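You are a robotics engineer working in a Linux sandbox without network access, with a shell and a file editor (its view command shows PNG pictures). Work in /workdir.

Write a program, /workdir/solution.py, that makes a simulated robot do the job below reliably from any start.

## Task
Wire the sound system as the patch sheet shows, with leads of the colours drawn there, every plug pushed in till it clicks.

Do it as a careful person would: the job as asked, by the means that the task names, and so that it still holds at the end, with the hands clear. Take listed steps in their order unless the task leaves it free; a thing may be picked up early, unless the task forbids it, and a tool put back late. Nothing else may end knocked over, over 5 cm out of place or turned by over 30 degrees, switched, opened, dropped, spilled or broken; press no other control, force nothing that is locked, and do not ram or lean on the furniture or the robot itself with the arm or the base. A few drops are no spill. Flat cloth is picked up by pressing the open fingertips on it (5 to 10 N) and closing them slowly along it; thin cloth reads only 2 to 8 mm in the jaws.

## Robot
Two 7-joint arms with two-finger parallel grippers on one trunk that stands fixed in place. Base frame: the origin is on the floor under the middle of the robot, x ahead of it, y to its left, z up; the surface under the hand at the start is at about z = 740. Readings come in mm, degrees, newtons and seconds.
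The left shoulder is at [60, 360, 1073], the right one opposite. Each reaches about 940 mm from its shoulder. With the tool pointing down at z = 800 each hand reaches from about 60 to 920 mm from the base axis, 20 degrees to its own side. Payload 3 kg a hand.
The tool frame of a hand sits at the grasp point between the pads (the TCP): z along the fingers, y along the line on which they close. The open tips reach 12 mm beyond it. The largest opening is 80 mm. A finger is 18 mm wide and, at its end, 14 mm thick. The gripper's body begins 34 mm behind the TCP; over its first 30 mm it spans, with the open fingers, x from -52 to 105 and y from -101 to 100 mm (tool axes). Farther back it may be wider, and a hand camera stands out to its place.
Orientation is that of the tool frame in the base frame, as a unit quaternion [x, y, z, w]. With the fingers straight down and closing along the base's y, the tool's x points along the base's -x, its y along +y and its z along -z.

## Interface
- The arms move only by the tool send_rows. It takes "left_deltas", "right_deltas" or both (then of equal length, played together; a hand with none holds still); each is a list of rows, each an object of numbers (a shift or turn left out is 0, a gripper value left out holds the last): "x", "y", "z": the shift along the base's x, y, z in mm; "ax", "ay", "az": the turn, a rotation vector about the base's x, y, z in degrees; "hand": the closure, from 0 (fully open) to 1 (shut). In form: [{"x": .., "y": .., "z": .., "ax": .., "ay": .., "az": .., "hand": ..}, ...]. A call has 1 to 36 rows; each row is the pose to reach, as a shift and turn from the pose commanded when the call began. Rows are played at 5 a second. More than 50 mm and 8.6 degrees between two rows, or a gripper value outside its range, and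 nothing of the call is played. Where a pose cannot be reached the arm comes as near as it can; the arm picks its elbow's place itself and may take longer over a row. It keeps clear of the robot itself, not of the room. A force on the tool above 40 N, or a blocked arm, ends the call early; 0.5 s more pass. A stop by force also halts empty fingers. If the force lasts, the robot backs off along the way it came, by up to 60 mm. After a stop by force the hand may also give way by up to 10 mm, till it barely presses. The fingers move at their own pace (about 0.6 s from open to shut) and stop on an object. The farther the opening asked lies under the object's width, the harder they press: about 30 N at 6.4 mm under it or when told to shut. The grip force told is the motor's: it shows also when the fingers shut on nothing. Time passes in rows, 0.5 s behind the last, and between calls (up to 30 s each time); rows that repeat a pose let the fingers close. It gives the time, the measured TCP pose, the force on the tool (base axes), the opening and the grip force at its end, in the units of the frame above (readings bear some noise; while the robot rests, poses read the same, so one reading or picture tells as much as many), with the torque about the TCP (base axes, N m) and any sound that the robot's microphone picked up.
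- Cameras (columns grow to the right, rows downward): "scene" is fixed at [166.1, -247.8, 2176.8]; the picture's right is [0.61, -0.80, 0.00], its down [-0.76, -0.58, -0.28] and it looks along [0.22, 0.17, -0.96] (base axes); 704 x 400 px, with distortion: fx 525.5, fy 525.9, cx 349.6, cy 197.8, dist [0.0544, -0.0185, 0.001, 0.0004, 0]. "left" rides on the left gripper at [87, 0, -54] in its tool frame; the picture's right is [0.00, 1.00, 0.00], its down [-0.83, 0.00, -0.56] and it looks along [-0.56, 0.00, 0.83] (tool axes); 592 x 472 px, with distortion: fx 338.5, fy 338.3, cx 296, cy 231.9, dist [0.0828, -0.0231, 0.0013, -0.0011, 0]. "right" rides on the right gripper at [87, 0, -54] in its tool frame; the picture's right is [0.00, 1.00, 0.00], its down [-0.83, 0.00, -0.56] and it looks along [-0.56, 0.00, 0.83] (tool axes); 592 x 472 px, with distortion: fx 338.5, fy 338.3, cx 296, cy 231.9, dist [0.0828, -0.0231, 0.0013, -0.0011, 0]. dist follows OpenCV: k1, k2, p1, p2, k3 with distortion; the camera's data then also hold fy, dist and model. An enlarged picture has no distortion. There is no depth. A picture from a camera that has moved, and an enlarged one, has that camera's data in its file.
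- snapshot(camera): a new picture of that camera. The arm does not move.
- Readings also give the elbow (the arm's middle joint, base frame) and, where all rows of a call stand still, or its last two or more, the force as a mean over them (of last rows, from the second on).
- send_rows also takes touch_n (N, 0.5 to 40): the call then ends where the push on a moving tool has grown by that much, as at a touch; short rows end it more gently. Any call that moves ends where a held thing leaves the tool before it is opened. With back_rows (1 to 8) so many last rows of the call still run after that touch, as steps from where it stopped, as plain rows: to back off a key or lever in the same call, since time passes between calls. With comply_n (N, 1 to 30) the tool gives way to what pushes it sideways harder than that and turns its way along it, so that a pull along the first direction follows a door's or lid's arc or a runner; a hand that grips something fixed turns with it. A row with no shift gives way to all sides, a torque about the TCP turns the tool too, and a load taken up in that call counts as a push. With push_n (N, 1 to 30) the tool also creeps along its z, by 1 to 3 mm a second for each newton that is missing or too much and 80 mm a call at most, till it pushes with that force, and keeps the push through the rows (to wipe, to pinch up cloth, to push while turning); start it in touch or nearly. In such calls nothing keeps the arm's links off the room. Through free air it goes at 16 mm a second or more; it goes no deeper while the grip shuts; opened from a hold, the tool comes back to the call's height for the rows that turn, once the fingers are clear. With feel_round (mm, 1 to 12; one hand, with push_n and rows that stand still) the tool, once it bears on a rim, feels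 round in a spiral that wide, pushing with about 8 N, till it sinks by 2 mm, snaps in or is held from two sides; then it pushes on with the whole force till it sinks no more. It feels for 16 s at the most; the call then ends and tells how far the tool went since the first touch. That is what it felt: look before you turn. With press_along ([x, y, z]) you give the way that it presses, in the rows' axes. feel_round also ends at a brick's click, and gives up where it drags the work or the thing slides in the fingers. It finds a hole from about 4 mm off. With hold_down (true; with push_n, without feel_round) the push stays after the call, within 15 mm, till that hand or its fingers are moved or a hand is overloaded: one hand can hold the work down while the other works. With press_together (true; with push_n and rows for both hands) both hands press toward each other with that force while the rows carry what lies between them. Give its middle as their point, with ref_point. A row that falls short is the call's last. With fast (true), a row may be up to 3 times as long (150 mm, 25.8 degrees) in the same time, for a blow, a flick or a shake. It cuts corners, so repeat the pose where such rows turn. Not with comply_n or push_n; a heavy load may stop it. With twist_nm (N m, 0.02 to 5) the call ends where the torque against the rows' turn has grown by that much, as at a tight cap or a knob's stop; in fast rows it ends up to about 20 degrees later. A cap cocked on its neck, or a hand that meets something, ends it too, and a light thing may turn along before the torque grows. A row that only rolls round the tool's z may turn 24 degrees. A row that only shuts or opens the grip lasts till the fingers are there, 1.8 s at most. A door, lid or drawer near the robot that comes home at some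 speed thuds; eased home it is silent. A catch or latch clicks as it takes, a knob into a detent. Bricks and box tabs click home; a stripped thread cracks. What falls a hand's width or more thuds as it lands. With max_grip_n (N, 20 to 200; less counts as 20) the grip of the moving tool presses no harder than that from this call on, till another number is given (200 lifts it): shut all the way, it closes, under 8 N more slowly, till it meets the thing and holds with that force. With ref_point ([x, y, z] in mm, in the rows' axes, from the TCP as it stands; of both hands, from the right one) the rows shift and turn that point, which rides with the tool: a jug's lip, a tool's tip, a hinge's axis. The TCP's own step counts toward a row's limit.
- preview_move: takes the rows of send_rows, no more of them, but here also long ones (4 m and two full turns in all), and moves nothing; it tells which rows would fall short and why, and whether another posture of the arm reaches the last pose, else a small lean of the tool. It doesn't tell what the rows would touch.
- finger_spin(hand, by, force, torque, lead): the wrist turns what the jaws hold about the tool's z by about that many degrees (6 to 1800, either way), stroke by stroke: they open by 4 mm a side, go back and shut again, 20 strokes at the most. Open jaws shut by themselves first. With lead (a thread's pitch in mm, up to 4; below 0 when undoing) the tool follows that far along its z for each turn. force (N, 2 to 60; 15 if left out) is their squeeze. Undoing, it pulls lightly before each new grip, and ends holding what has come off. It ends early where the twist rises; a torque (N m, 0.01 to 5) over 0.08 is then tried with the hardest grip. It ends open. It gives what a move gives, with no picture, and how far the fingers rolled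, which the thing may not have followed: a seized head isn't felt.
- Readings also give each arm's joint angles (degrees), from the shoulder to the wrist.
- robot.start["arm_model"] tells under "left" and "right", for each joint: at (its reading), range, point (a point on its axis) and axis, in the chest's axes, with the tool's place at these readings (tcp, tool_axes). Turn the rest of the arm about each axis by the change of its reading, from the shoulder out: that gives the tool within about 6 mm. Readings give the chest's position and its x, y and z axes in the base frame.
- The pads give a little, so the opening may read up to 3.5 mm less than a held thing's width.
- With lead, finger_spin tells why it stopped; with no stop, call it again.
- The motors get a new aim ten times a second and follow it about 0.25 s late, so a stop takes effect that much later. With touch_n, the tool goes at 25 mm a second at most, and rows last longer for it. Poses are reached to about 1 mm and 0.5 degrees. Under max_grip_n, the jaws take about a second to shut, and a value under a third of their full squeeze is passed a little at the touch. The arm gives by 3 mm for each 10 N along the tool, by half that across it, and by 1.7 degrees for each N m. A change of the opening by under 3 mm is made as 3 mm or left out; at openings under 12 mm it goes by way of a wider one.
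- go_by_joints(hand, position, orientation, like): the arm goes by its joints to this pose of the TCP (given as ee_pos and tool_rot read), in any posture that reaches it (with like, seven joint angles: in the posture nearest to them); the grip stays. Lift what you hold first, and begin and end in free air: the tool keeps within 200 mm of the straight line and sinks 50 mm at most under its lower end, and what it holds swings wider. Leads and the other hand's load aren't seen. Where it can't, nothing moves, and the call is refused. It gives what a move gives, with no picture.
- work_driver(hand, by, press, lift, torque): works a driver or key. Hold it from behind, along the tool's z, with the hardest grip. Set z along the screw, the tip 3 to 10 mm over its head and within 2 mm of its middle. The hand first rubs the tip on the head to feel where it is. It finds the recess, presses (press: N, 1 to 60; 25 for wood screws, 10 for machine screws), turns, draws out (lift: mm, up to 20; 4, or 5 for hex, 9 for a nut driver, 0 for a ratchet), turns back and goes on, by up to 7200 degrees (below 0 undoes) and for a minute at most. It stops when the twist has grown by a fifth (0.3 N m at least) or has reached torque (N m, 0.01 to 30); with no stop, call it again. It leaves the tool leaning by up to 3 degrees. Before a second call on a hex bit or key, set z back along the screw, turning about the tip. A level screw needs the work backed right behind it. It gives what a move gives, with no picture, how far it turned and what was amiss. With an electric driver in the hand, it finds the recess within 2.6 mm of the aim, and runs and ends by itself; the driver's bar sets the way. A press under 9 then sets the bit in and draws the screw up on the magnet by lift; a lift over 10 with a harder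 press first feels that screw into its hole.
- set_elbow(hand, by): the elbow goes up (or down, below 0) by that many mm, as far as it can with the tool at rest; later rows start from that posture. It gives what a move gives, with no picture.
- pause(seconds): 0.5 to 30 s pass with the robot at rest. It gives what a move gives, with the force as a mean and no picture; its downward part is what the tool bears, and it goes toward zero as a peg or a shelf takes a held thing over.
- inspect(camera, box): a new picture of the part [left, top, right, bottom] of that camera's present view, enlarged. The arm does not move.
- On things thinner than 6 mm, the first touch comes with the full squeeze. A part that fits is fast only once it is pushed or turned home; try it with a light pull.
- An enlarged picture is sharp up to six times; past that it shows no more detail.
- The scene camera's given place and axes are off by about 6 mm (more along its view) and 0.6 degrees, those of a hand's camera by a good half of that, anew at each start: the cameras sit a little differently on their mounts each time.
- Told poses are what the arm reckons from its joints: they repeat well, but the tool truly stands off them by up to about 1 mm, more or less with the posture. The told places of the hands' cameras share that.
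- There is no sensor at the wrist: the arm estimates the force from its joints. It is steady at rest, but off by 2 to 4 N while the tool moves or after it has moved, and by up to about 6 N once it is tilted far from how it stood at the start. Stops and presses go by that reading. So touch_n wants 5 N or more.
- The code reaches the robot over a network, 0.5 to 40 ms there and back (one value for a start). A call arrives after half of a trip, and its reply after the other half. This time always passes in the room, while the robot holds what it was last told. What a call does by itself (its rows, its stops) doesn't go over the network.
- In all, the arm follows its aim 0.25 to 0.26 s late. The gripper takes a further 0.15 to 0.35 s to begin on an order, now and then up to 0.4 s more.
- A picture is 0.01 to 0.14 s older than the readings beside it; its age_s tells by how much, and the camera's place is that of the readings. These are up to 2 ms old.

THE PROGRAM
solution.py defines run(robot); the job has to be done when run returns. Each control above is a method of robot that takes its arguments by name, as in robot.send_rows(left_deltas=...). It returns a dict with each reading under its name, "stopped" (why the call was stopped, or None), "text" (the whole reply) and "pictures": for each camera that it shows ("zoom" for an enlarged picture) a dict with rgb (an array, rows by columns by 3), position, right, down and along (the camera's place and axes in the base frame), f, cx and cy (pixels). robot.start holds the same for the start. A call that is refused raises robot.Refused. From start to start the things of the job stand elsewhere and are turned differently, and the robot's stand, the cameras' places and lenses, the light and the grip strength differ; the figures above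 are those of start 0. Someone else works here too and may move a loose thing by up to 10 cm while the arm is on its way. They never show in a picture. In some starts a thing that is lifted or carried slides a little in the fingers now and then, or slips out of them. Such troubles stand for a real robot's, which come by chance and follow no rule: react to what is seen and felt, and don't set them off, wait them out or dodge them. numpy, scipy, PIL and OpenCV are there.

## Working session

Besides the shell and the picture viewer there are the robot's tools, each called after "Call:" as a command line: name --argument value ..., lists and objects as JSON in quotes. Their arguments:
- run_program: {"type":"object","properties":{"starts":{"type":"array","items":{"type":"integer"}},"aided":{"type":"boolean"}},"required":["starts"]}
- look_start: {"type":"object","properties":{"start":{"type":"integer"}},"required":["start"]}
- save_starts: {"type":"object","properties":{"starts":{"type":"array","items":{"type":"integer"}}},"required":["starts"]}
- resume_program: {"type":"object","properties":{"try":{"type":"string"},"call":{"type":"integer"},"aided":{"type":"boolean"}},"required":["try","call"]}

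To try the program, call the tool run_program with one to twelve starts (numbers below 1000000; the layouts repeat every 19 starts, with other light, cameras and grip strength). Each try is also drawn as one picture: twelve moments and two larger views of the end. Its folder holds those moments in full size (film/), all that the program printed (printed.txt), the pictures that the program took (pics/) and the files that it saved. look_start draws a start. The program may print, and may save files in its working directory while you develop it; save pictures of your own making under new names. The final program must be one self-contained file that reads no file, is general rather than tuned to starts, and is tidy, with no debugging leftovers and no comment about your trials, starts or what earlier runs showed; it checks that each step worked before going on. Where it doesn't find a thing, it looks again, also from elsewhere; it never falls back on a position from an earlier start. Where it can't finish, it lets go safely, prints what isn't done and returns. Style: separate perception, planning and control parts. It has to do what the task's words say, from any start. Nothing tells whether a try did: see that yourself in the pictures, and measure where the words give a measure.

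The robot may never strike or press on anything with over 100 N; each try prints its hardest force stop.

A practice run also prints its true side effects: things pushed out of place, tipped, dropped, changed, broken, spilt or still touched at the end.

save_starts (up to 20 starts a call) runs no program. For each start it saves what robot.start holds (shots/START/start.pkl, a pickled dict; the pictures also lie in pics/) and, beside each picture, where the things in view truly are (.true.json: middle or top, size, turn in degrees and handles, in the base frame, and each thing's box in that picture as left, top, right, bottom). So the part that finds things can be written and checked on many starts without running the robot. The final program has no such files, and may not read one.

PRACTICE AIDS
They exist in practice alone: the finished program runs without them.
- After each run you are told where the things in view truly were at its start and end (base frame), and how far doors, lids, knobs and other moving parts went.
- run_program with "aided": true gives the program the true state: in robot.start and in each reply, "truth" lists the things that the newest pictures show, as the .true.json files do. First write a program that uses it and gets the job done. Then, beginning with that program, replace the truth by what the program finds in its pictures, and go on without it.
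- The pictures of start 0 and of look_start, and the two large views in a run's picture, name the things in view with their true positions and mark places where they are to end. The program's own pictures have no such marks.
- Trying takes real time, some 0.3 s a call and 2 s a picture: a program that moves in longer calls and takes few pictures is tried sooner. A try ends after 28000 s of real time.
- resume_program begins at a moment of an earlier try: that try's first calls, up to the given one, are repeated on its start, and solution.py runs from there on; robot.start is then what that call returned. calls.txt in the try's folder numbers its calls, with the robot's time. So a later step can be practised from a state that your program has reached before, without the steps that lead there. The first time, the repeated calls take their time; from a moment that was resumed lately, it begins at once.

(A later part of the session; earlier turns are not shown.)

View /workdir/v/m.png

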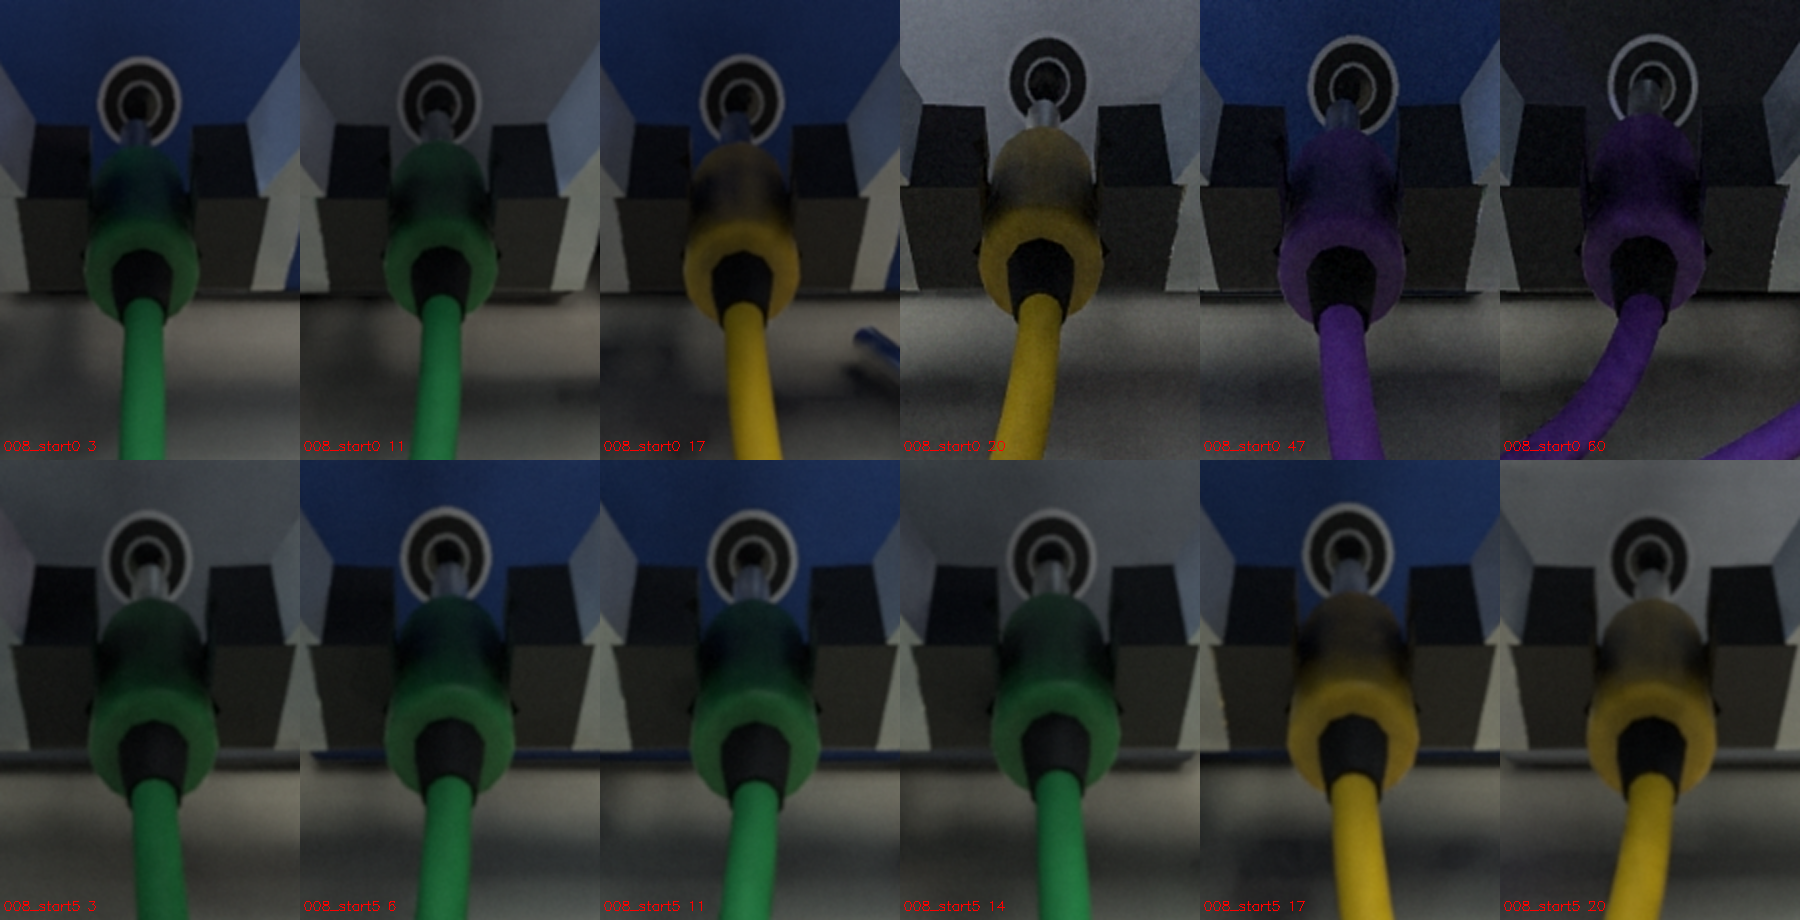

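```bash
cd /workdir && ls && wc -l src/*.py && cat build.py && cat src/a_base.py src/b_row.py
```

```text
build.py
dev.py
lib.py
mont.py
pics
rp.py
runs
shots
solution.py
src
start0
t1.py
t2.py
t3.py
t_exp.py
t_survey.py
v
viz.py
  219 src/a_base.py
  164 src/b_row.py
  118 src/c_sheet.py
  218 src/d_leads.py
   62 src/dbg.py
  191 src/e_plan.py
   96 src/y_arm.py
  340 src/z_job.py
 1408 total
import sys,glob,re
final='final' in sys.argv
extra=[a for a in sys.argv[1:] if a.endswith('.py')]
files=sorted(glob.glob('/workdir/src/[a-z]_*.py'))
txt=''.join(open(f).read() for f in files)
if final:
    txt=''.join(l for l in txt.splitlines(True) if not l.rstrip().endswith('#D'))
else:
    txt+='\n\n'+open('/workdir/src/dbg.py').read()+''.join(open(f).read() for f in extra)
out='/workdir/lib.py' if 'lib' in sys.argv else '/workdir/solution.py'
open(out,'w').write(txt.rstrip()+'\n')
"""Wires the sound system as its patch sheet shows.

Perception reads the sheet and finds the sockets, the plugs and the cords with the hand cameras.
Planning picks the next plug and a grasp that meets nothing else. Control picks the plug up, pushes
it in till it clicks and checks each step. Lengths are in mm and angles in degrees, in the base
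frame unless said otherwise.
"""
import itertools
from dataclasses import dataclass, field

import cv2
import numpy as np
from scipy import ndimage, optimize
from scipy.spatial import cKDTree
from scipy.spatial.transform import Rotation

HANDS = ("left", "right")
UP = np.array([0.0, 0.0, 1.0])
TABLE_Z = 740.0
CAMERA_IN_TOOL = np.array([87.0, 0.0, -54.0])
CAMERA_LEAN = 34.0            # between the hand camera's line of sight and the fingers
FINGER_DEPTH = 100.0          # how far the fingertips are before that camera
FULL_OPENING = 80.0

UNIT_HEIGHT = 87.0
SOCKET_HEIGHT = 46.0
SOCKET_PITCH = 45.0
UNIT_MARGIN = 34.0            # from a unit's outer socket to its side

BARREL_RADIUS = 8.0
BARREL_HALF = 15.0            # places on a plug are counted from the barrel's middle, toward the tip
SHOULDER_AT = 19.0
TIP_AT = 49.0
BOOT_END_AT = -25.0
PIN_RADIUS = 3.2
CORD_RADIUS = 2.5
CORD_LENGTH = 418.0


# ----------------------------------------------------------------------------------------------
# Geometry
# ----------------------------------------------------------------------------------------------

def unit(vector):
    vector = np.asarray(vector, float)
    return vector / max(np.linalg.norm(vector), 1e-9)


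def heading(yaw):
    """The level direction at this angle from the base's x."""
    return np.array([np.cos(np.radians(yaw)), np.sin(np.radians(yaw)), 0.0])


def yaw_of(vector):
    return float(np.degrees(np.arctan2(vector[1], vector[0])))


def wrap(angle):
    return (angle + 180.0) % 360.0 - 180.0


def tool_rotation(yaw, tilt):
    """Fingers down and leaning by tilt toward the heading yaw, with the camera behind them."""
    return Rotation.from_euler("ZY", [yaw, 180.0 - tilt], degrees=True)


@dataclass
class Pose:
    position: np.ndarray
    rotation: Rotation

    def shifted(self, shift):
        return Pose(self.position + shift, self.rotation)

    def to_base(self, points):
        return self.position + self.rotation.apply(np.array(points, float))

    def to_tool(self, points):
        return self.rotation.inv().apply(np.asarray(points, float) - self.position)


def viewing_pose(target, yaw, tilt, distance):
    """The tool pose whose camera has the target in the middle of its picture."""
    rotation = tool_rotation(yaw, tilt)
    lean = np.radians(tilt + CAMERA_LEAN)
    sight = np.sin(lean) * heading(yaw) - np.cos(lean) * UP
    return Pose(target - distance * sight - rotation.apply(CAMERA_IN_TOOL), rotation)


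@dataclass
class Row:
    """The line on the table along which the units' fronts stand."""
    origin: np.ndarray
    yaw: float

    def point(self, left, before=0.0, up=0.0):
        return self.origin + left * heading(self.yaw + 90) - before * heading(self.yaw) + up * UP

    def left(self, points):
        return (np.asarray(points)[..., :2] - self.origin[:2]) @ heading(self.yaw + 90)[:2]

    def before(self, points):
        return (self.origin[:2] - np.asarray(points)[..., :2]) @ heading(self.yaw)[:2]


@dataclass
class Unit:
    """A box with a level row of sockets in its front, counted from the left."""
    middle: np.ndarray        # of the row of sockets
    yaw: float                # the way into them
    count: int
    pitch: float

    def socket(self, index):
        return self.middle + ((self.count - 1) / 2 - index) * self.pitch * heading(self.yaw + 90)

    def front(self):
        return Row(np.r_[self.middle[:2], TABLE_Z], self.yaw)

    def half_width(self):
        return (self.count - 1) / 2 * self.pitch + UNIT_MARGIN


# ----------------------------------------------------------------------------------------------
# Perception: cameras
# ----------------------------------------------------------------------------------------------

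class View:
    """A picture with its camera model; mount corrects the camera's told place (shift, turn)."""

    def __init__(self, picture, mount=None):
        self.picture = picture
        self.rgb = np.ascontiguousarray(picture["rgb"], dtype=np.uint8)
        u, _, vt = np.linalg.svd(np.array([picture[k] for k in ("right", "down", "along")], float))
        self.told_axes = u @ vt
        self.told_position = np.array(picture["position"], float)
        self.matrix = np.array([[picture["f"], 0, picture["cx"]],
                                [0, picture.get("fy", picture["f"]), picture["cy"]], [0, 0, 1.0]])
        self.distortion = np.array(picture.get("dist", np.zeros(5)), float)
        self.set_mount(np.zeros(6) if mount is None else mount)

    def set_mount(self, mount):
        self.position = self.told_position + mount[:3] @ self.told_axes
        self.axes = Rotation.from_rotvec(mount[3:], degrees=True).as_matrix() @ self.told_axes

    def project(self, points):
        """Pixels of the points; those far out of sight get a place outside the picture."""
        local = (np.asarray(points, float) - self.position) @ self.axes.T
        depth = np.maximum(local[..., 2], 1e-3)
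        x, y = (np.clip(local[..., k] / depth, -1.3, 1.3) for k in (0, 1))
        k1, k2, p1, p2, k3 = self.distortion
        r2 = x * x + y * y
        gain = 1 + r2 * (k1 + r2 * (k2 + r2 * k3))
        bent = (x * gain + 2 * p1 * x * y + p2 * (r2 + 2 * x * x),
                y * gain + 2 * p2 * x * y + p1 * (r2 + 2 * y * y))
        return np.stack([self.matrix[k, k] * bent[k] + self.matrix[k, 2] for k in (0, 1)], -1)

    def rays(self, pixels):
        flat = cv2.undistortPoints(np.array(pixels, float).reshape(-1, 1, 2), self.matrix, self.distortion)
        return np.c_[flat[:, 0], np.ones(len(flat))] @ self.axes

    def on_plane(self, pixels, point, normal):
        rays = self.rays(pixels)
        return self.position + rays * (((point - self.position) @ normal) / (rays @ normal))[:, None]

    def at_height(self, points, z):
        """Slides points along their lines of sight to the height z."""
        rays = np.asarray(points, float) - self.position
        return self.position + rays * ((z - self.position[2]) / rays[..., 2])[..., None]

    def flatten(self, corner, down, across, shape):
        """The picture as it lies on a plane, and which of its cells the camera sees."""
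        rows, columns = np.indices(shape)
        points = corner + rows[..., None] * down + columns[..., None] * across
        pixels = self.project(points).astype(np.float32)
        image = cv2.remap(self.rgb, pixels[..., 0], pixels[..., 1], cv2.INTER_LINEAR)
        height, width = self.rgb.shape[:2]
        seen = ((pixels >= 1) & (pixels <= [width - 2, height - 2])).all(-1)
        return image, seen & ~self.behind_fingers(points)

    def behind_fingers(self, points):
        """Whether the wide open fingers may hide the points."""
        local = (points - self.position) @ self.told_axes.T
        shift = (self.position - self.told_position) @ self.told_axes.T
        x, y = ((local[..., k] / local[..., 2] * (FINGER_DEPTH - shift[2]) + shift[k]) / FINGER_DEPTH for k in (0, 1))
        return (np.abs(x) > 0.31) & (y > 0.255 + np.maximum(0.0, 0.62 * (np.abs(x) - 0.62)))

    def box_around(self, points):
        pixels = self.project(points)
        height, width = self.rgb.shape[:2]
        low = np.clip(np.floor(pixels.min(0)), 0, [width - 20, height - 20])
        high = np.clip(np.ceil(pixels.max(0)), low + 20, [width, height])
        return [int(v) for v in (*low, *high)]


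def hsv(rgb):
    """Hue in degrees, saturation and value of a picture that runs from 0 to about 1."""
    return cv2.split(cv2.cvtColor(np.asarray(rgb, np.float32), cv2.COLOR_RGB2HSV))


def balanced(rgb, where):
    """The picture scaled so that the pale surface that fills most of where comes out white."""
    pixels = rgb[where].astype(np.float32)
    pixels = pixels[pixels.sum(1) >= np.percentile(pixels.sum(1), 55)] if len(pixels) else np.full((1, 3), 255.0)
    return rgb.astype(np.float32) / np.maximum(np.median(pixels, 0), 20).astype(np.float32)


def blue_mask(image):
    hue, saturation, value = hsv(cv2.GaussianBlur(image, (0, 0), 1.0))
    return (np.abs(wrap(hue - 224)) < 16) & (saturation > 0.52) & (value > 0.3)


def sample(image, rows, columns):
    """The picture's values between its pixels."""
    shape = np.shape(rows)
    places = [np.asarray(a, np.float32).reshape(-1, shape[-1]) for a in (columns, rows)]
    return cv2.remap(image, *places, cv2.INTER_LINEAR).reshape(shape + image.shape[2:])


# ----------------------------------------------------------------------------------------------
# Perception: the units and their sockets
# ----------------------------------------------------------------------------------------------

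def find_row(views):
    """The row of units, from the blue one as seen from above and before it."""
    corner, step, shape = np.array([420.0, -500.0, TABLE_Z]), 2.0, (300, 550)
    foot = []
    for view in views:
        image, seen = view.flatten(corner, [step, 0, 0], [0, step, 0], shape)
        image = balanced(image, seen & (np.arange(shape[0]) < 110)[:, None])
        blue = ndimage.binary_opening(blue_mask(image) & seen, np.ones((3, 3)))
        pale = image.min(-1) > 0.35
        for column in range(shape[1]):
            rows = np.flatnonzero(blue[:, column])
            if len(rows) > 12 and rows[0] > 14 and pale[rows[0] - 14:rows[0] - 6, column].mean() > 0.7:
                foot.append(corner[:2] + step * np.array([rows[0], column]))
    if len(foot) < 60:
        return None
    foot = np.array(foot)
    best_score, edge = 0.0, None
    for yaw in np.arange(-25.0, 25.1, 0.5):
        depth = foot @ heading(yaw)[:2]
        for level in np.unique(np.round(depth / 2)) * 2:
            score = np.maximum(0, 1 - ((depth - level) / 5) ** 2)
            if score.sum() > best_score:
                best_score, edge = score.sum(), foot[score > 0]
    yaw = -np.degrees(np.arctan(np.polyfit(edge[:, 1], edge[:, 0], 1)[0]))
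    row = Row(np.r_[edge.mean(0), TABLE_Z], yaw)
    low, high = np.percentile(row.left(edge), [1, 99])
    return Row(row.point((low + high) / 2), yaw) if 200 < high - low < 400 else None


def ring_response(image, step, blur=0.45):
    """How much each cell of a flattened front looks like the middle of a socket, from -1 to 1."""
    half = int(8.4 / step)
    radius = step * np.hypot(*np.mgrid[-half - 6:half + 7, -half - 6:half + 7])
    pattern = np.select([radius < 3.7, radius < 4.4, radius < 7.35, radius < 8.6], [0.15, 0.8, 0.0, 1.0], 0.5)
    pattern = cv2.GaussianBlur(pattern.astype(np.float32), (0, 0), blur / step)[6:-6, 6:-6]
    weight = (radius[6:-6, 6:-6] < 8.3).astype(np.float32)
    weight /= weight.sum()
    pattern = pattern - (pattern * weight).sum()
    grey = image.astype(np.float32).mean(-1)
    grey -= grey.mean()
    spread = cv2.filter2D(grey * grey, -1, weight) - cv2.filter2D(grey, -1, weight) ** 2
    return cv2.filter2D(grey, -1, pattern * weight) / np.sqrt((spread + 6.0) * (pattern ** 2 * weight).sum())


def centre_ring(view, guess, yaw, reach=2.5):
    """The pixel of the socket's middle near the guess, and how well it matches."""
    step = 0.2
    half = int((reach + 9) / step)
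    down, across = -step * UP, -step * heading(yaw + 90)
    image, _ = view.flatten(guess - half * (down + across), down, across, (2 * half + 1,) * 2)
    inner = int(reach / step)
    response = ring_response(image, step)[half - inner:half + inner + 1, half - inner:half + inner + 1]
    row, column = np.unravel_index(np.argmax(response[1:-1, 1:-1]), (2 * inner - 1,) * 2)
    patch = response[row:row + 3, column:column + 3]
    fine = [np.clip((a - c) / min(2 * (a - 2 * b + c), -1e-6), -1, 1) for a, b, c in (patch[:, 1], patch[1])]
    place = guess + (row + 1 - inner + fine[0]) * down + (column + 1 - inner + fine[1]) * across
    return view.project(place), float(patch[1, 1])


def find_rings(view, row, socket_z, depths=range(-20, 61, 10)):
    """The sockets in a picture, each as (pixel, place); depths are tried before the row."""
    step, found = 0.5, []
    middle = row.left(view.position)
    for depth in depths:
        corner = row.point(middle + 400, depth, socket_z - TABLE_Z + 18)
        down, across = -step * UP, -step * heading(row.yaw + 90)
        image, seen = view.flatten(corner, down, across, (73, 1600))
        response = ring_response(image, step) * ndimage.minimum_filter(seen, 35, mode="constant")
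        for r, c in np.argwhere((response > 0.5) & (response == ndimage.maximum_filter(response, 15))):
            found.append((response[r, c], view.at_height(corner + r * down + c * across, socket_z)))
    rings, tried = [], []
    for _, place in sorted(found, key=lambda item: -item[0]):
        pixel = view.project(place)
        if all(np.linalg.norm(pixel - other) > 6 for other in tried):
            tried.append(pixel)
            pixel, match = centre_ring(view, place, row.yaw)
            if match > 0.68:
                rings.append((pixel, view.on_plane([pixel], socket_z * UP, UP)[0]))
    return rings


def group_sockets(places, row, counts):
    """Sorts sightings into units with these numbers of sockets. Gives each its (unit, socket), or None."""
    left, before = row.left(places), row.before(places)
    order, clusters = np.argsort(-left), []
    for k in order:
        home = [c for c in clusters if abs(left[c].mean() - left[k]) < 16 and abs(before[c].mean() - before[k]) < 24]
        if home:
            home[0].append(k)
        else:
            clusters.append([k])
    middles = np.array([[left[c].mean(), before[c].mean()] for c in clusters])
    chains = []
    for k in sorted(range(len(clusters)), key=lambda k: -middles[k, 0]):
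        home = [c for c in chains if np.all(np.abs(middles[c[-1]] - middles[k] - [SOCKET_PITCH, 0]) < [10, 22])]
        if home:
            home[0].append(k)
        else:
            chains.append([k])
    chains = sorted(chains, key=lambda chain: -sum(len(clusters[k]) for k in chain))[:len(counts)]
    chains.sort(key=lambda chain: -middles[chain[0], 0])
    if [len(chain) for chain in chains] != list(counts):
        return None
    return {k: (u, s) for u, chain in enumerate(chains) for s, c in enumerate(chain) for k in clusters[c]}


def adjust(sightings, counts, row):
    """Fits the units' places and both cameras' mounts to the sightings (hand, view, pixel, place, label)."""
    def unpack(values):
        mounts = dict(zip(HANDS, values[:12].reshape(2, 6)))
        poses = values[14:].reshape(-1, 3)
        return mounts, [Unit(np.r_[pose[:2], values[12]], pose[2], count, values[13])
                        for pose, count in zip(poses, counts)]

    def misfit(values):
        mounts, units = unpack(values)
        parts = [values[:12] / np.tile([3, 3, 3, 0.3, 0.3, 0.3], 2), [(values[12] - TABLE_Z - SOCKET_HEIGHT) / 0.7]]
        for view, (hand, pixels, labels) in by_view.items():
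            view.set_mount(mounts[hand])
            parts.append((view.project([units[u].socket(s) for u, s in labels]) - pixels).ravel() / 0.6)
        return np.concatenate(parts)

    by_view = {}
    for hand, view, pixel, _, label in sightings:
        entry = by_view.setdefault(view, (hand, [], []))
        entry[1].append(pixel)
        entry[2].append(label)
    first = [np.r_[np.mean([place[:2] + (s - (count - 1) / 2) * SOCKET_PITCH * heading(row.yaw + 90)[:2]
                            for *_, place, (owner, s) in sightings if owner == u], 0), row.yaw]
             for u, count in enumerate(counts)]
    start = np.r_[np.zeros(12), TABLE_Z + SOCKET_HEIGHT, SOCKET_PITCH, np.ravel(first)]
    fit = optimize.least_squares(misfit, start, loss="soft_l1")
    return (*unpack(fit.x), float(np.median(np.abs(fit.fun[13:]))))


def refit_unit(box, places, free):
    """The unit moved onto the sockets seen at these places, and which of its free sockets they are."""
    places = np.reshape(places, (-1, 3))
    best = 0.0, box, {}
    for place, index, turn in itertools.product(places, free, np.arange(-24.0, 24.1, 1.5)):
        moved = Unit(box.middle, box.yaw + turn, box.count, box.pitch)
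        moved.middle = box.middle + place - moved.socket(index)
        gaps = np.linalg.norm(places[:, None] - [moved.socket(k) for k in free], axis=2)
        matches = {k: places[np.argmin(gaps[:, n])] for n, k in enumerate(free) if gaps[:, n].min() < 2.5}
        shift = np.linalg.norm(moved.middle - box.middle)
        score = len(matches) - min(shift / 30, 0.7) - shift / 1000 - abs(turn) / 200
        if score > best[0] and shift < (115 if len(matches) == len(free) > 1 else 25):
            best = score, moved, matches
    _, moved, matches = best
    if len(matches) > 1:
        order = sorted(matches)
        lever = (order[-1] - order[0]) * box.pitch
        seen_yaw = yaw_of(matches[order[0]] - matches[order[-1]]) - 90
        if abs(seen_yaw - box.yaw) > np.degrees(0.6 / lever):
            moved.yaw = seen_yaw
    if matches:
        moved.middle = moved.middle + np.mean([place - moved.socket(k) for k, place in matches.items()], 0)
    return moved, set(matches)
```

```bash
cd /workdir && cat src/c_sheet.py src/d_leads.py
```

```text
# ----------------------------------------------------------------------------------------------
# Perception: the patch sheet
# ----------------------------------------------------------------------------------------------

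@dataclass
class Link:
    """One line of the sheet: its colour (an index into the hues) and its sockets as (unit, socket)."""
    colour: int
    ends: tuple


@dataclass
class Sheet:
    counts: list
    hues: list
    links: list


def upright_sheet(view):
    """The picture turned upright and balanced on the paper, and the box of the blue block drawn on it."""
    rgb = view.rgb[::-1, ::-1]
    image = balanced(rgb, rgb.max(-1) - rgb.min(-1) < 0.35 * rgb.max(-1))
    labels, _ = ndimage.label(ndimage.binary_opening(blue_mask(image), np.ones((2, 2))))
    best = None
    for rows, columns in ndimage.find_objects(labels):
        height, width = rows.stop - rows.start, columns.stop - columns.start
        below = image[rows.stop + 3:rows.stop + height, columns].min(-1)
        above = image[max(rows.start - 5, 0):max(rows.start - 2, 0), columns].min(-1)
        on_paper = below.size and above.size and np.median(below) > 0.55 and np.median(above) > 0.55
        if on_paper and width > 50 and 1.4 < width / height < 3.5 and (best is None or width > best[2]):
            best = columns.start, rows.start, width, height
    return image, best


def sheet_box(view):
    """The part of a picture that holds the sheet's diagram, or None."""
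    _, block = upright_sheet(view)
    if block is None:
        return None
    left, top, width, height = block
    rows, columns = view.rgb.shape[:2]
    box = (columns - left - 2.5 * width, rows - top - 3.4 * height,
           columns - left + 0.85 * width, rows - top + 0.5 * height)
    return [int(v) for v in np.clip(box, 0, [columns, rows] * 2)]


def sheet_symbols(image, block):
    """The sockets drawn in the blocks, as (column, row) from left to right: dark dots in light rings."""
    _, top, width, height = block
    grey = cv2.GaussianBlur(image.mean(-1), (0, 0), width / 400)
    rows, columns = np.mgrid[top + 0.6 * height:top + 1.05 * height:0.5, 0:grey.shape[1]:0.5]
    best = np.full(rows.shape, -1.0)
    for radius in width * np.array([0.034, 0.037, 0.040]):
        steps = []
        for angle in np.radians(np.arange(-30, 211, 30)):
            ring, dot = (sample(grey, rows - r * np.sin(angle), columns + r * np.cos(angle))
                         for r in (radius, 0.62 * radius))
            steps.append((ring - dot) / (ring + 0.25))
        best = np.maximum(best, np.sort(steps, 0)[:3].mean(0))
    peaks = (best > 0.12) & (best == ndimage.maximum_filter(best, int(width * 0.2)))
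    found = np.c_[columns[peaks], rows[peaks]]
    lines = [np.polyfit(*found[list(pair)].T, 1) for pair in itertools.combinations(range(len(found)), 2)
             if np.ptp(found[list(pair), 0]) > width]
    on_line = [np.abs(np.polyval(line, found[:, 0]) - found[:, 1]) < 0.02 * width for line in lines]
    found = found[max(on_line, key=np.sum)] if lines else found[:0]
    return found[np.argsort(found[:, 0])]


def line_bottom(mask, column, row, width):
    """Follows a drawn line downward, across the lines that cross it, to where it runs level."""
    last, reach = row, int(np.ceil(0.03 * width))
    while row < min(last + 0.06 * width, mask.shape[0] - 1):
        row += 1
        middle = int(round(column))
        near = np.flatnonzero(mask[row, max(middle - reach, 0):middle + reach + 1]) + max(middle - reach, 0)
        if np.any(np.abs(near - column) < 0.6 * reach):
            last = row
            if len(near) < 1.2 * reach:
                column += np.clip(near.mean() - column, -0.4, 0.4)
    return np.array([column, last])


def read_sheet(view):
    """The units' numbers of sockets and the coloured lines between them, or None if they don't add up."""
    image, block = upright_sheet(view)
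    symbols = sheet_symbols(image, block) if block else []
    if len(symbols) < 4:
        return None
    width, height = block[2:]
    gaps = np.diff(symbols[:, 0])
    owners = np.r_[0, np.cumsum(gaps > 1.3 * np.median(gaps))]
    slope = np.polyfit(*symbols.T, 1)[0]
    hue, saturation, value = hsv(cv2.GaussianBlur(image, (0, 0), 0.7))
    inked = (saturation > 0.35) & (value > 0.25)
    hues, masks, ends = [], [], []
    for k, (column, row) in enumerate(symbols):
        below = np.s_[int(row + 0.27 * height):int(row + 0.4 * height), int(column) - 2:int(column) + 4]
        if inked[below].mean() < 0.25:
            continue
        tint = float(np.median(hue[below][inked[below]]))
        if all(abs(wrap(tint - other)) > 20 for other in hues):
            hues.append(tint)
            masks.append(inked & (np.abs(wrap(hue - tint)) < 20))
        colour = int(np.argmin(np.abs(wrap(tint - np.array(hues)))))
        bottom = line_bottom(masks[colour], column, int(row + 0.27 * height), width)
        label = int(owners[k]), int(k - np.argmax(owners == owners[k]))
        ends.append((colour, bottom[1] - slope * bottom[0], bottom, label))
    ends.sort(key=lambda end: end[:2])
    links = []
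    for first, second in zip(ends[::2], ends[1::2]):
        between = np.linspace(first[2], second[2], 30)[5:-5].astype(int)
        drawn = np.mean([masks[first[0]][r - int(0.05 * width):r + int(0.03 * width), c].any() for c, r in between])
        if first[0] != second[0] or abs(first[1] - second[1]) > 0.15 * height or drawn < 0.6:
            return None
        links.append(Link(first[0], tuple(sorted((first[3], second[3])))))
    return Sheet(np.bincount(owners).tolist(), hues, links) if links and len(ends) % 2 == 0 else None


# ----------------------------------------------------------------------------------------------
# Perception: plugs and cords on the table
# ----------------------------------------------------------------------------------------------

@dataclass(eq=False)
class Plug:
    position: np.ndarray      # the barrel's middle
    yaw: float                # toward the tip
    colour: int
    score: float = 1.0

    def point(self, along, across=0.0):
        along, across = np.asarray(along, float)[..., None], np.asarray(across, float)[..., None]
        return self.position + along * heading(self.yaw) + across * heading(self.yaw + 90)


def seated_plug(box, index, colour):
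    return Plug(box.socket(index) - SHOULDER_AT * heading(box.yaw), box.yaw, colour)


def grid(along, across):
    return np.stack(np.meshgrid(along, across), -1).reshape(-1, 2)


class TableMap:
    """A picture laid flat on the table, split into the leads' colours. Rows run along x, columns along y."""
    BARREL = grid(np.linspace(-13, 13, 9), np.linspace(-6, 6, 5))
    AROUND = np.r_[grid(np.linspace(-12, 12, 5), [-10.5, 10.5]), grid([-18.5, 18.5], [-7, -5, 5, 7])]
    COLLAR = grid([17.5, 21, 25, 29], [-2, 0, 2])
    BOOT = grid([-18, -20, -22], [-1, 0, 1])
    CORD = grid([-28, -31, -34], [0])

    def __init__(self, view, hues, units, middle, size, step):
        self.view, self.step = view, step
        self.z = TABLE_Z + BARREL_RADIUS - 1.5
        self.corner = np.r_[np.asarray(middle)[:2] - np.asarray(size) / 2, self.z]
        shape = tuple(int(length / step) for length in size)
        image, seen = view.flatten(self.corner, [step, 0, 0], [0, step, 0], shape)
        self.on_units = self._cover(units, shape)
        self.seen = seen & ~self.on_units
        self.image = balanced(image, self.seen)
        hue, saturation, value = hsv(cv2.GaussianBlur(self.image, (0, 0), 0.7 / step))
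        strength = np.clip((saturation - 0.27) / 0.25, 0, 1) * np.clip((value - 0.12) / 0.1, 0, 1) * self.seen
        self.tints = [(strength * np.clip((32 - np.abs(wrap(hue - tint))) / 12, 0, 1)).astype(np.float32)
                      for tint in hues]
        self.coloured = np.max(self.tints, 0)
        self.dark = (np.clip((0.55 - value) / 0.25, 0, 1) * (1 - self.coloured) * self.seen).astype(np.float32)

    def _cover(self, units, shape):
        cover = np.zeros(shape, np.uint8)
        for box in units:
            half = box.half_width() + 3
            corners = [box.front().point(left, before, up)
                       for left in (-half, half) for before in (1.0, -400.0) for up in (0.0, UNIT_HEIGHT)]
            cells = self.cells(self.view.at_height(corners, self.z))[:, ::-1]
            cv2.fillConvexPoly(cover, cv2.convexHull(cells.astype(np.int32)), 1)
        return cover > 0

    def cells(self, points):
        return (np.asarray(points)[..., :2] - self.corner[:2]) / self.step

    def points(self, mask):
        return self.corner[:2] + self.step * np.argwhere(mask)

    def read(self, layer, points):
        cells = self.cells(points)
        return sample(layer, cells[..., 0], cells[..., 1])

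    def as_seen(self, plug):
        """Where a raised plug shows in the map."""
        position = self.view.at_height(plug.position, self.z)
        return Plug(position, plug.yaw, plug.colour)

    def centred(self, colour, point, yaw):
        """The middle of the single cord that runs by a point at this heading, or None."""
        across = np.arange(-9.0, 9.1, 0.5)
        patch = point + across[:, None, None] * heading(yaw + 90)[:2] + np.arange(-6.0, 7, 3)[:, None] * heading(yaw)[:2]
        profile = self.read(self.tints[colour], patch).mean(1)
        if profile.max() < 0.5 or 0.5 * profile.sum() / profile.max() > 4 * CORD_RADIUS - 1.5:
            return None
        return point + (profile @ across) / profile.sum() * heading(yaw + 90)[:2]

    def _plug_score(self, colour, poses):
        """How much a plug of this colour shows at each pose (x, y, yaw)."""
        cos, sin = (f(np.radians(poses[:, 2:])) for f in (np.cos, np.sin))

        def mean(layer, spots):
            points = np.stack([poses[:, :1] + cos * spots[:, 0] - sin * spots[:, 1],
                               poses[:, 1:2] + sin * spots[:, 0] + cos * spots[:, 1]], -1)
            return self.read(layer, points).mean(1)

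        own = self.tints[colour]
        barrel = 0.4 * mean(own, self.BARREL) + 0.6 * np.minimum(mean(self.coloured, self.BARREL),
                                                                 2 * mean(own, self.BARREL))
        return (barrel - 0.45 * mean(own, self.AROUND) - 0.3 * mean(own, self.COLLAR)
                + 0.3 * mean(self.dark, self.BOOT) - 0.15 * mean(own, self.BOOT) + 0.2 * mean(self.coloured, self.CORD))

    def find_plugs(self, colour):
        """The plugs of a colour that show in the map, the clearest first."""
        thick = cv2.GaussianBlur(self.tints[colour], (0, 0), 4.5 / self.step)
        seeds = self.points((thick > 0.55) & (thick == ndimage.maximum_filter(thick, int(9 / self.step))))
        coarse = np.array([(along * np.cos(np.radians(yaw)), along * np.sin(np.radians(yaw)), yaw)
                           for yaw in range(0, 360, 8) for along in range(-10, 11, 2)])
        moves = np.array(list(itertools.product((0, -1, 1, -2, 2), repeat=3)))
        found = []
        for seed in seeds:
            poses = coarse + np.r_[seed, 0]
            for size in ([1.5, 1.5, 4], [0.7, 0.7, 2], [0.3, 0.3, 0.8], [0, 0, 0]):
                scores = self._plug_score(colour, poses)
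                pose = poses[np.argmax(scores)]
                poses = pose + moves * size
            found.append(Plug(np.r_[pose[:2], self.z], wrap(pose[2]), colour, float(scores.max())))
        plugs = []
        for plug in sorted(found, key=lambda plug: -plug.score):
            if plug.score > 1.1 and all(np.linalg.norm(plug.position - other.position) > 14 for other in plugs):
                plugs.append(plug)
        return plugs

    def follow_cord(self, plug, others, length=620.0):
        """Follows a plug's cord, which is stiff, through its crossings.

        Gives for each of the other plugs that it may lead to a list of (cost, path), and the best open path.
        """
        stride, turns = 4.0, np.radians(np.arange(-20.0, 20.1, 2.5))
        own = cv2.GaussianBlur(self.tints[plug.colour], (0, 0), 1.2 / self.step)
        ridge = np.minimum(own / 0.8, 1.0)
        hidden = np.maximum(self.coloured - self.tints[plug.colour], ~self.seen).astype(np.float32)
        price = (3.0 * (1 - ridge) ** 2 * (1 - 0.85 * cv2.dilate(hidden, np.ones((3, 3))))).astype(np.float32)
        angle = np.radians(plug.yaw + 180 + np.array([-8.0, 0.0, 8.0]).repeat(3))
        place = plug.point(np.full(9, BOOT_END_AT), np.tile([-1.5, 0, 1.5], 3))[:, :2]
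        cost, bend = np.zeros(9), np.zeros(9)
        places, parents, arrivals = [place], [], {other: [] for other in others}

        def path_to(level, index):
            path = []
            for k in range(level, -1, -1):
                path.append(places[k][index])
                index = parents[k - 1][index] if k else 0
            return np.array(path[::-1])

        open_end = 0, 0
        for level in range(1, int(length / stride)):
            parent = np.repeat(np.arange(len(cost)), len(turns))
            turn = np.tile(turns, len(cost))
            angle = angle[parent] + turn
            step = stride * np.c_[np.cos(angle), np.sin(angle)]
            place = place[parent] + step
            met = self.read(price, np.stack([place, place - step / 2], 1)).mean(1)
            cost = cost[parent] + met + 6.0 * turn ** 2 + 10.0 * (turn - bend[parent]) ** 2
            bend = 0.6 * bend[parent] + 0.4 * turn
            order = np.argsort(cost)
            order = order[cost[order] < cost[order[0]] + 14]
            keys = np.round(np.c_[place[order] / 1.5, angle[order] / 0.07]).astype(np.int64) @ [1 << 40, 1 << 20, 1]
            keep = order[np.sort(np.unique(keys, return_index=True)[1])[:900]]
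            place, angle, cost, bend = place[keep], angle[keep], cost[keep], bend[keep]
            places.append(place)
            parents.append(parent[keep])
            if met[keep[0]] < 0.6 and cost[0] < 6 + 0.3 * level:
                open_end = level, 0
            for other in others:
                miss = np.linalg.norm(place - other.point(BOOT_END_AT - 2)[:2], axis=1)
                skew = np.abs(wrap(np.degrees(angle) - other.yaw))
                total = np.where((miss < 5) & (skew < 35), cost + (miss / 4) ** 2 + (skew / 20) ** 2, np.inf)
                if np.isfinite(total.min()):
                    arrivals[other].append((float(total.min()), path_to(level, int(np.argmin(total)))))
        return arrivals, path_to(*open_end)


def path_length(path):
    return float(np.linalg.norm(np.diff(path, axis=0), axis=1).sum())


def turning(path):
    """By how much a path turns to the left in all."""
    steps = np.diff(path, axis=0)
    angles = np.unwrap(np.arctan2(steps[:, 1], steps[:, 0]))
    return float(np.degrees(angles[-1] - angles[0]))


@dataclass(eq=False)
class Lead:
    """Two plugs and the cord from the first to the second."""
    plugs: tuple
    path: np.ndarray
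    cost: float

    def reversed(self):
        return Lead(self.plugs[::-1], self.path[::-1], self.cost)


def trace_leads(table, ends):
    """The likeliest cord between every two of the plugs, where there is one."""
    leads = {}
    for end in ends:
        arrivals, _ = table.follow_cord(end, [other for other in ends if other is not end])
        for other, routes in arrivals.items():
            for cost, path in routes:
                cost += 2.0 * np.log1p(((path_length(path) - CORD_LENGTH) / 14.0) ** 2)
                key = frozenset((end, other))
                if key not in leads or cost < leads[key].cost:
                    leads[key] = Lead((end, other), path, cost)
    return leads


def pair_up(ends, leads, price, lost=25.0):
    """Splits the plugs into leads at the least cost; price(lead) adds what else is known. Gives (cost, leads)."""
    if len(ends) < 2:
        return lost * len(ends), []
    cost, found = pair_up(ends[1:], leads, price, lost)
    options = [(cost + lost, found)]
    for other in ends[1:]:
        lead = leads.get(frozenset((ends[0], other)))
        if lead:
            cost, found = pair_up([end for end in ends[1:] if end is not other], leads, price, lost)
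            options.append((cost + lead.cost + price(lead), [lead] + found))
    return min(options, key=lambda option: option[0])
```

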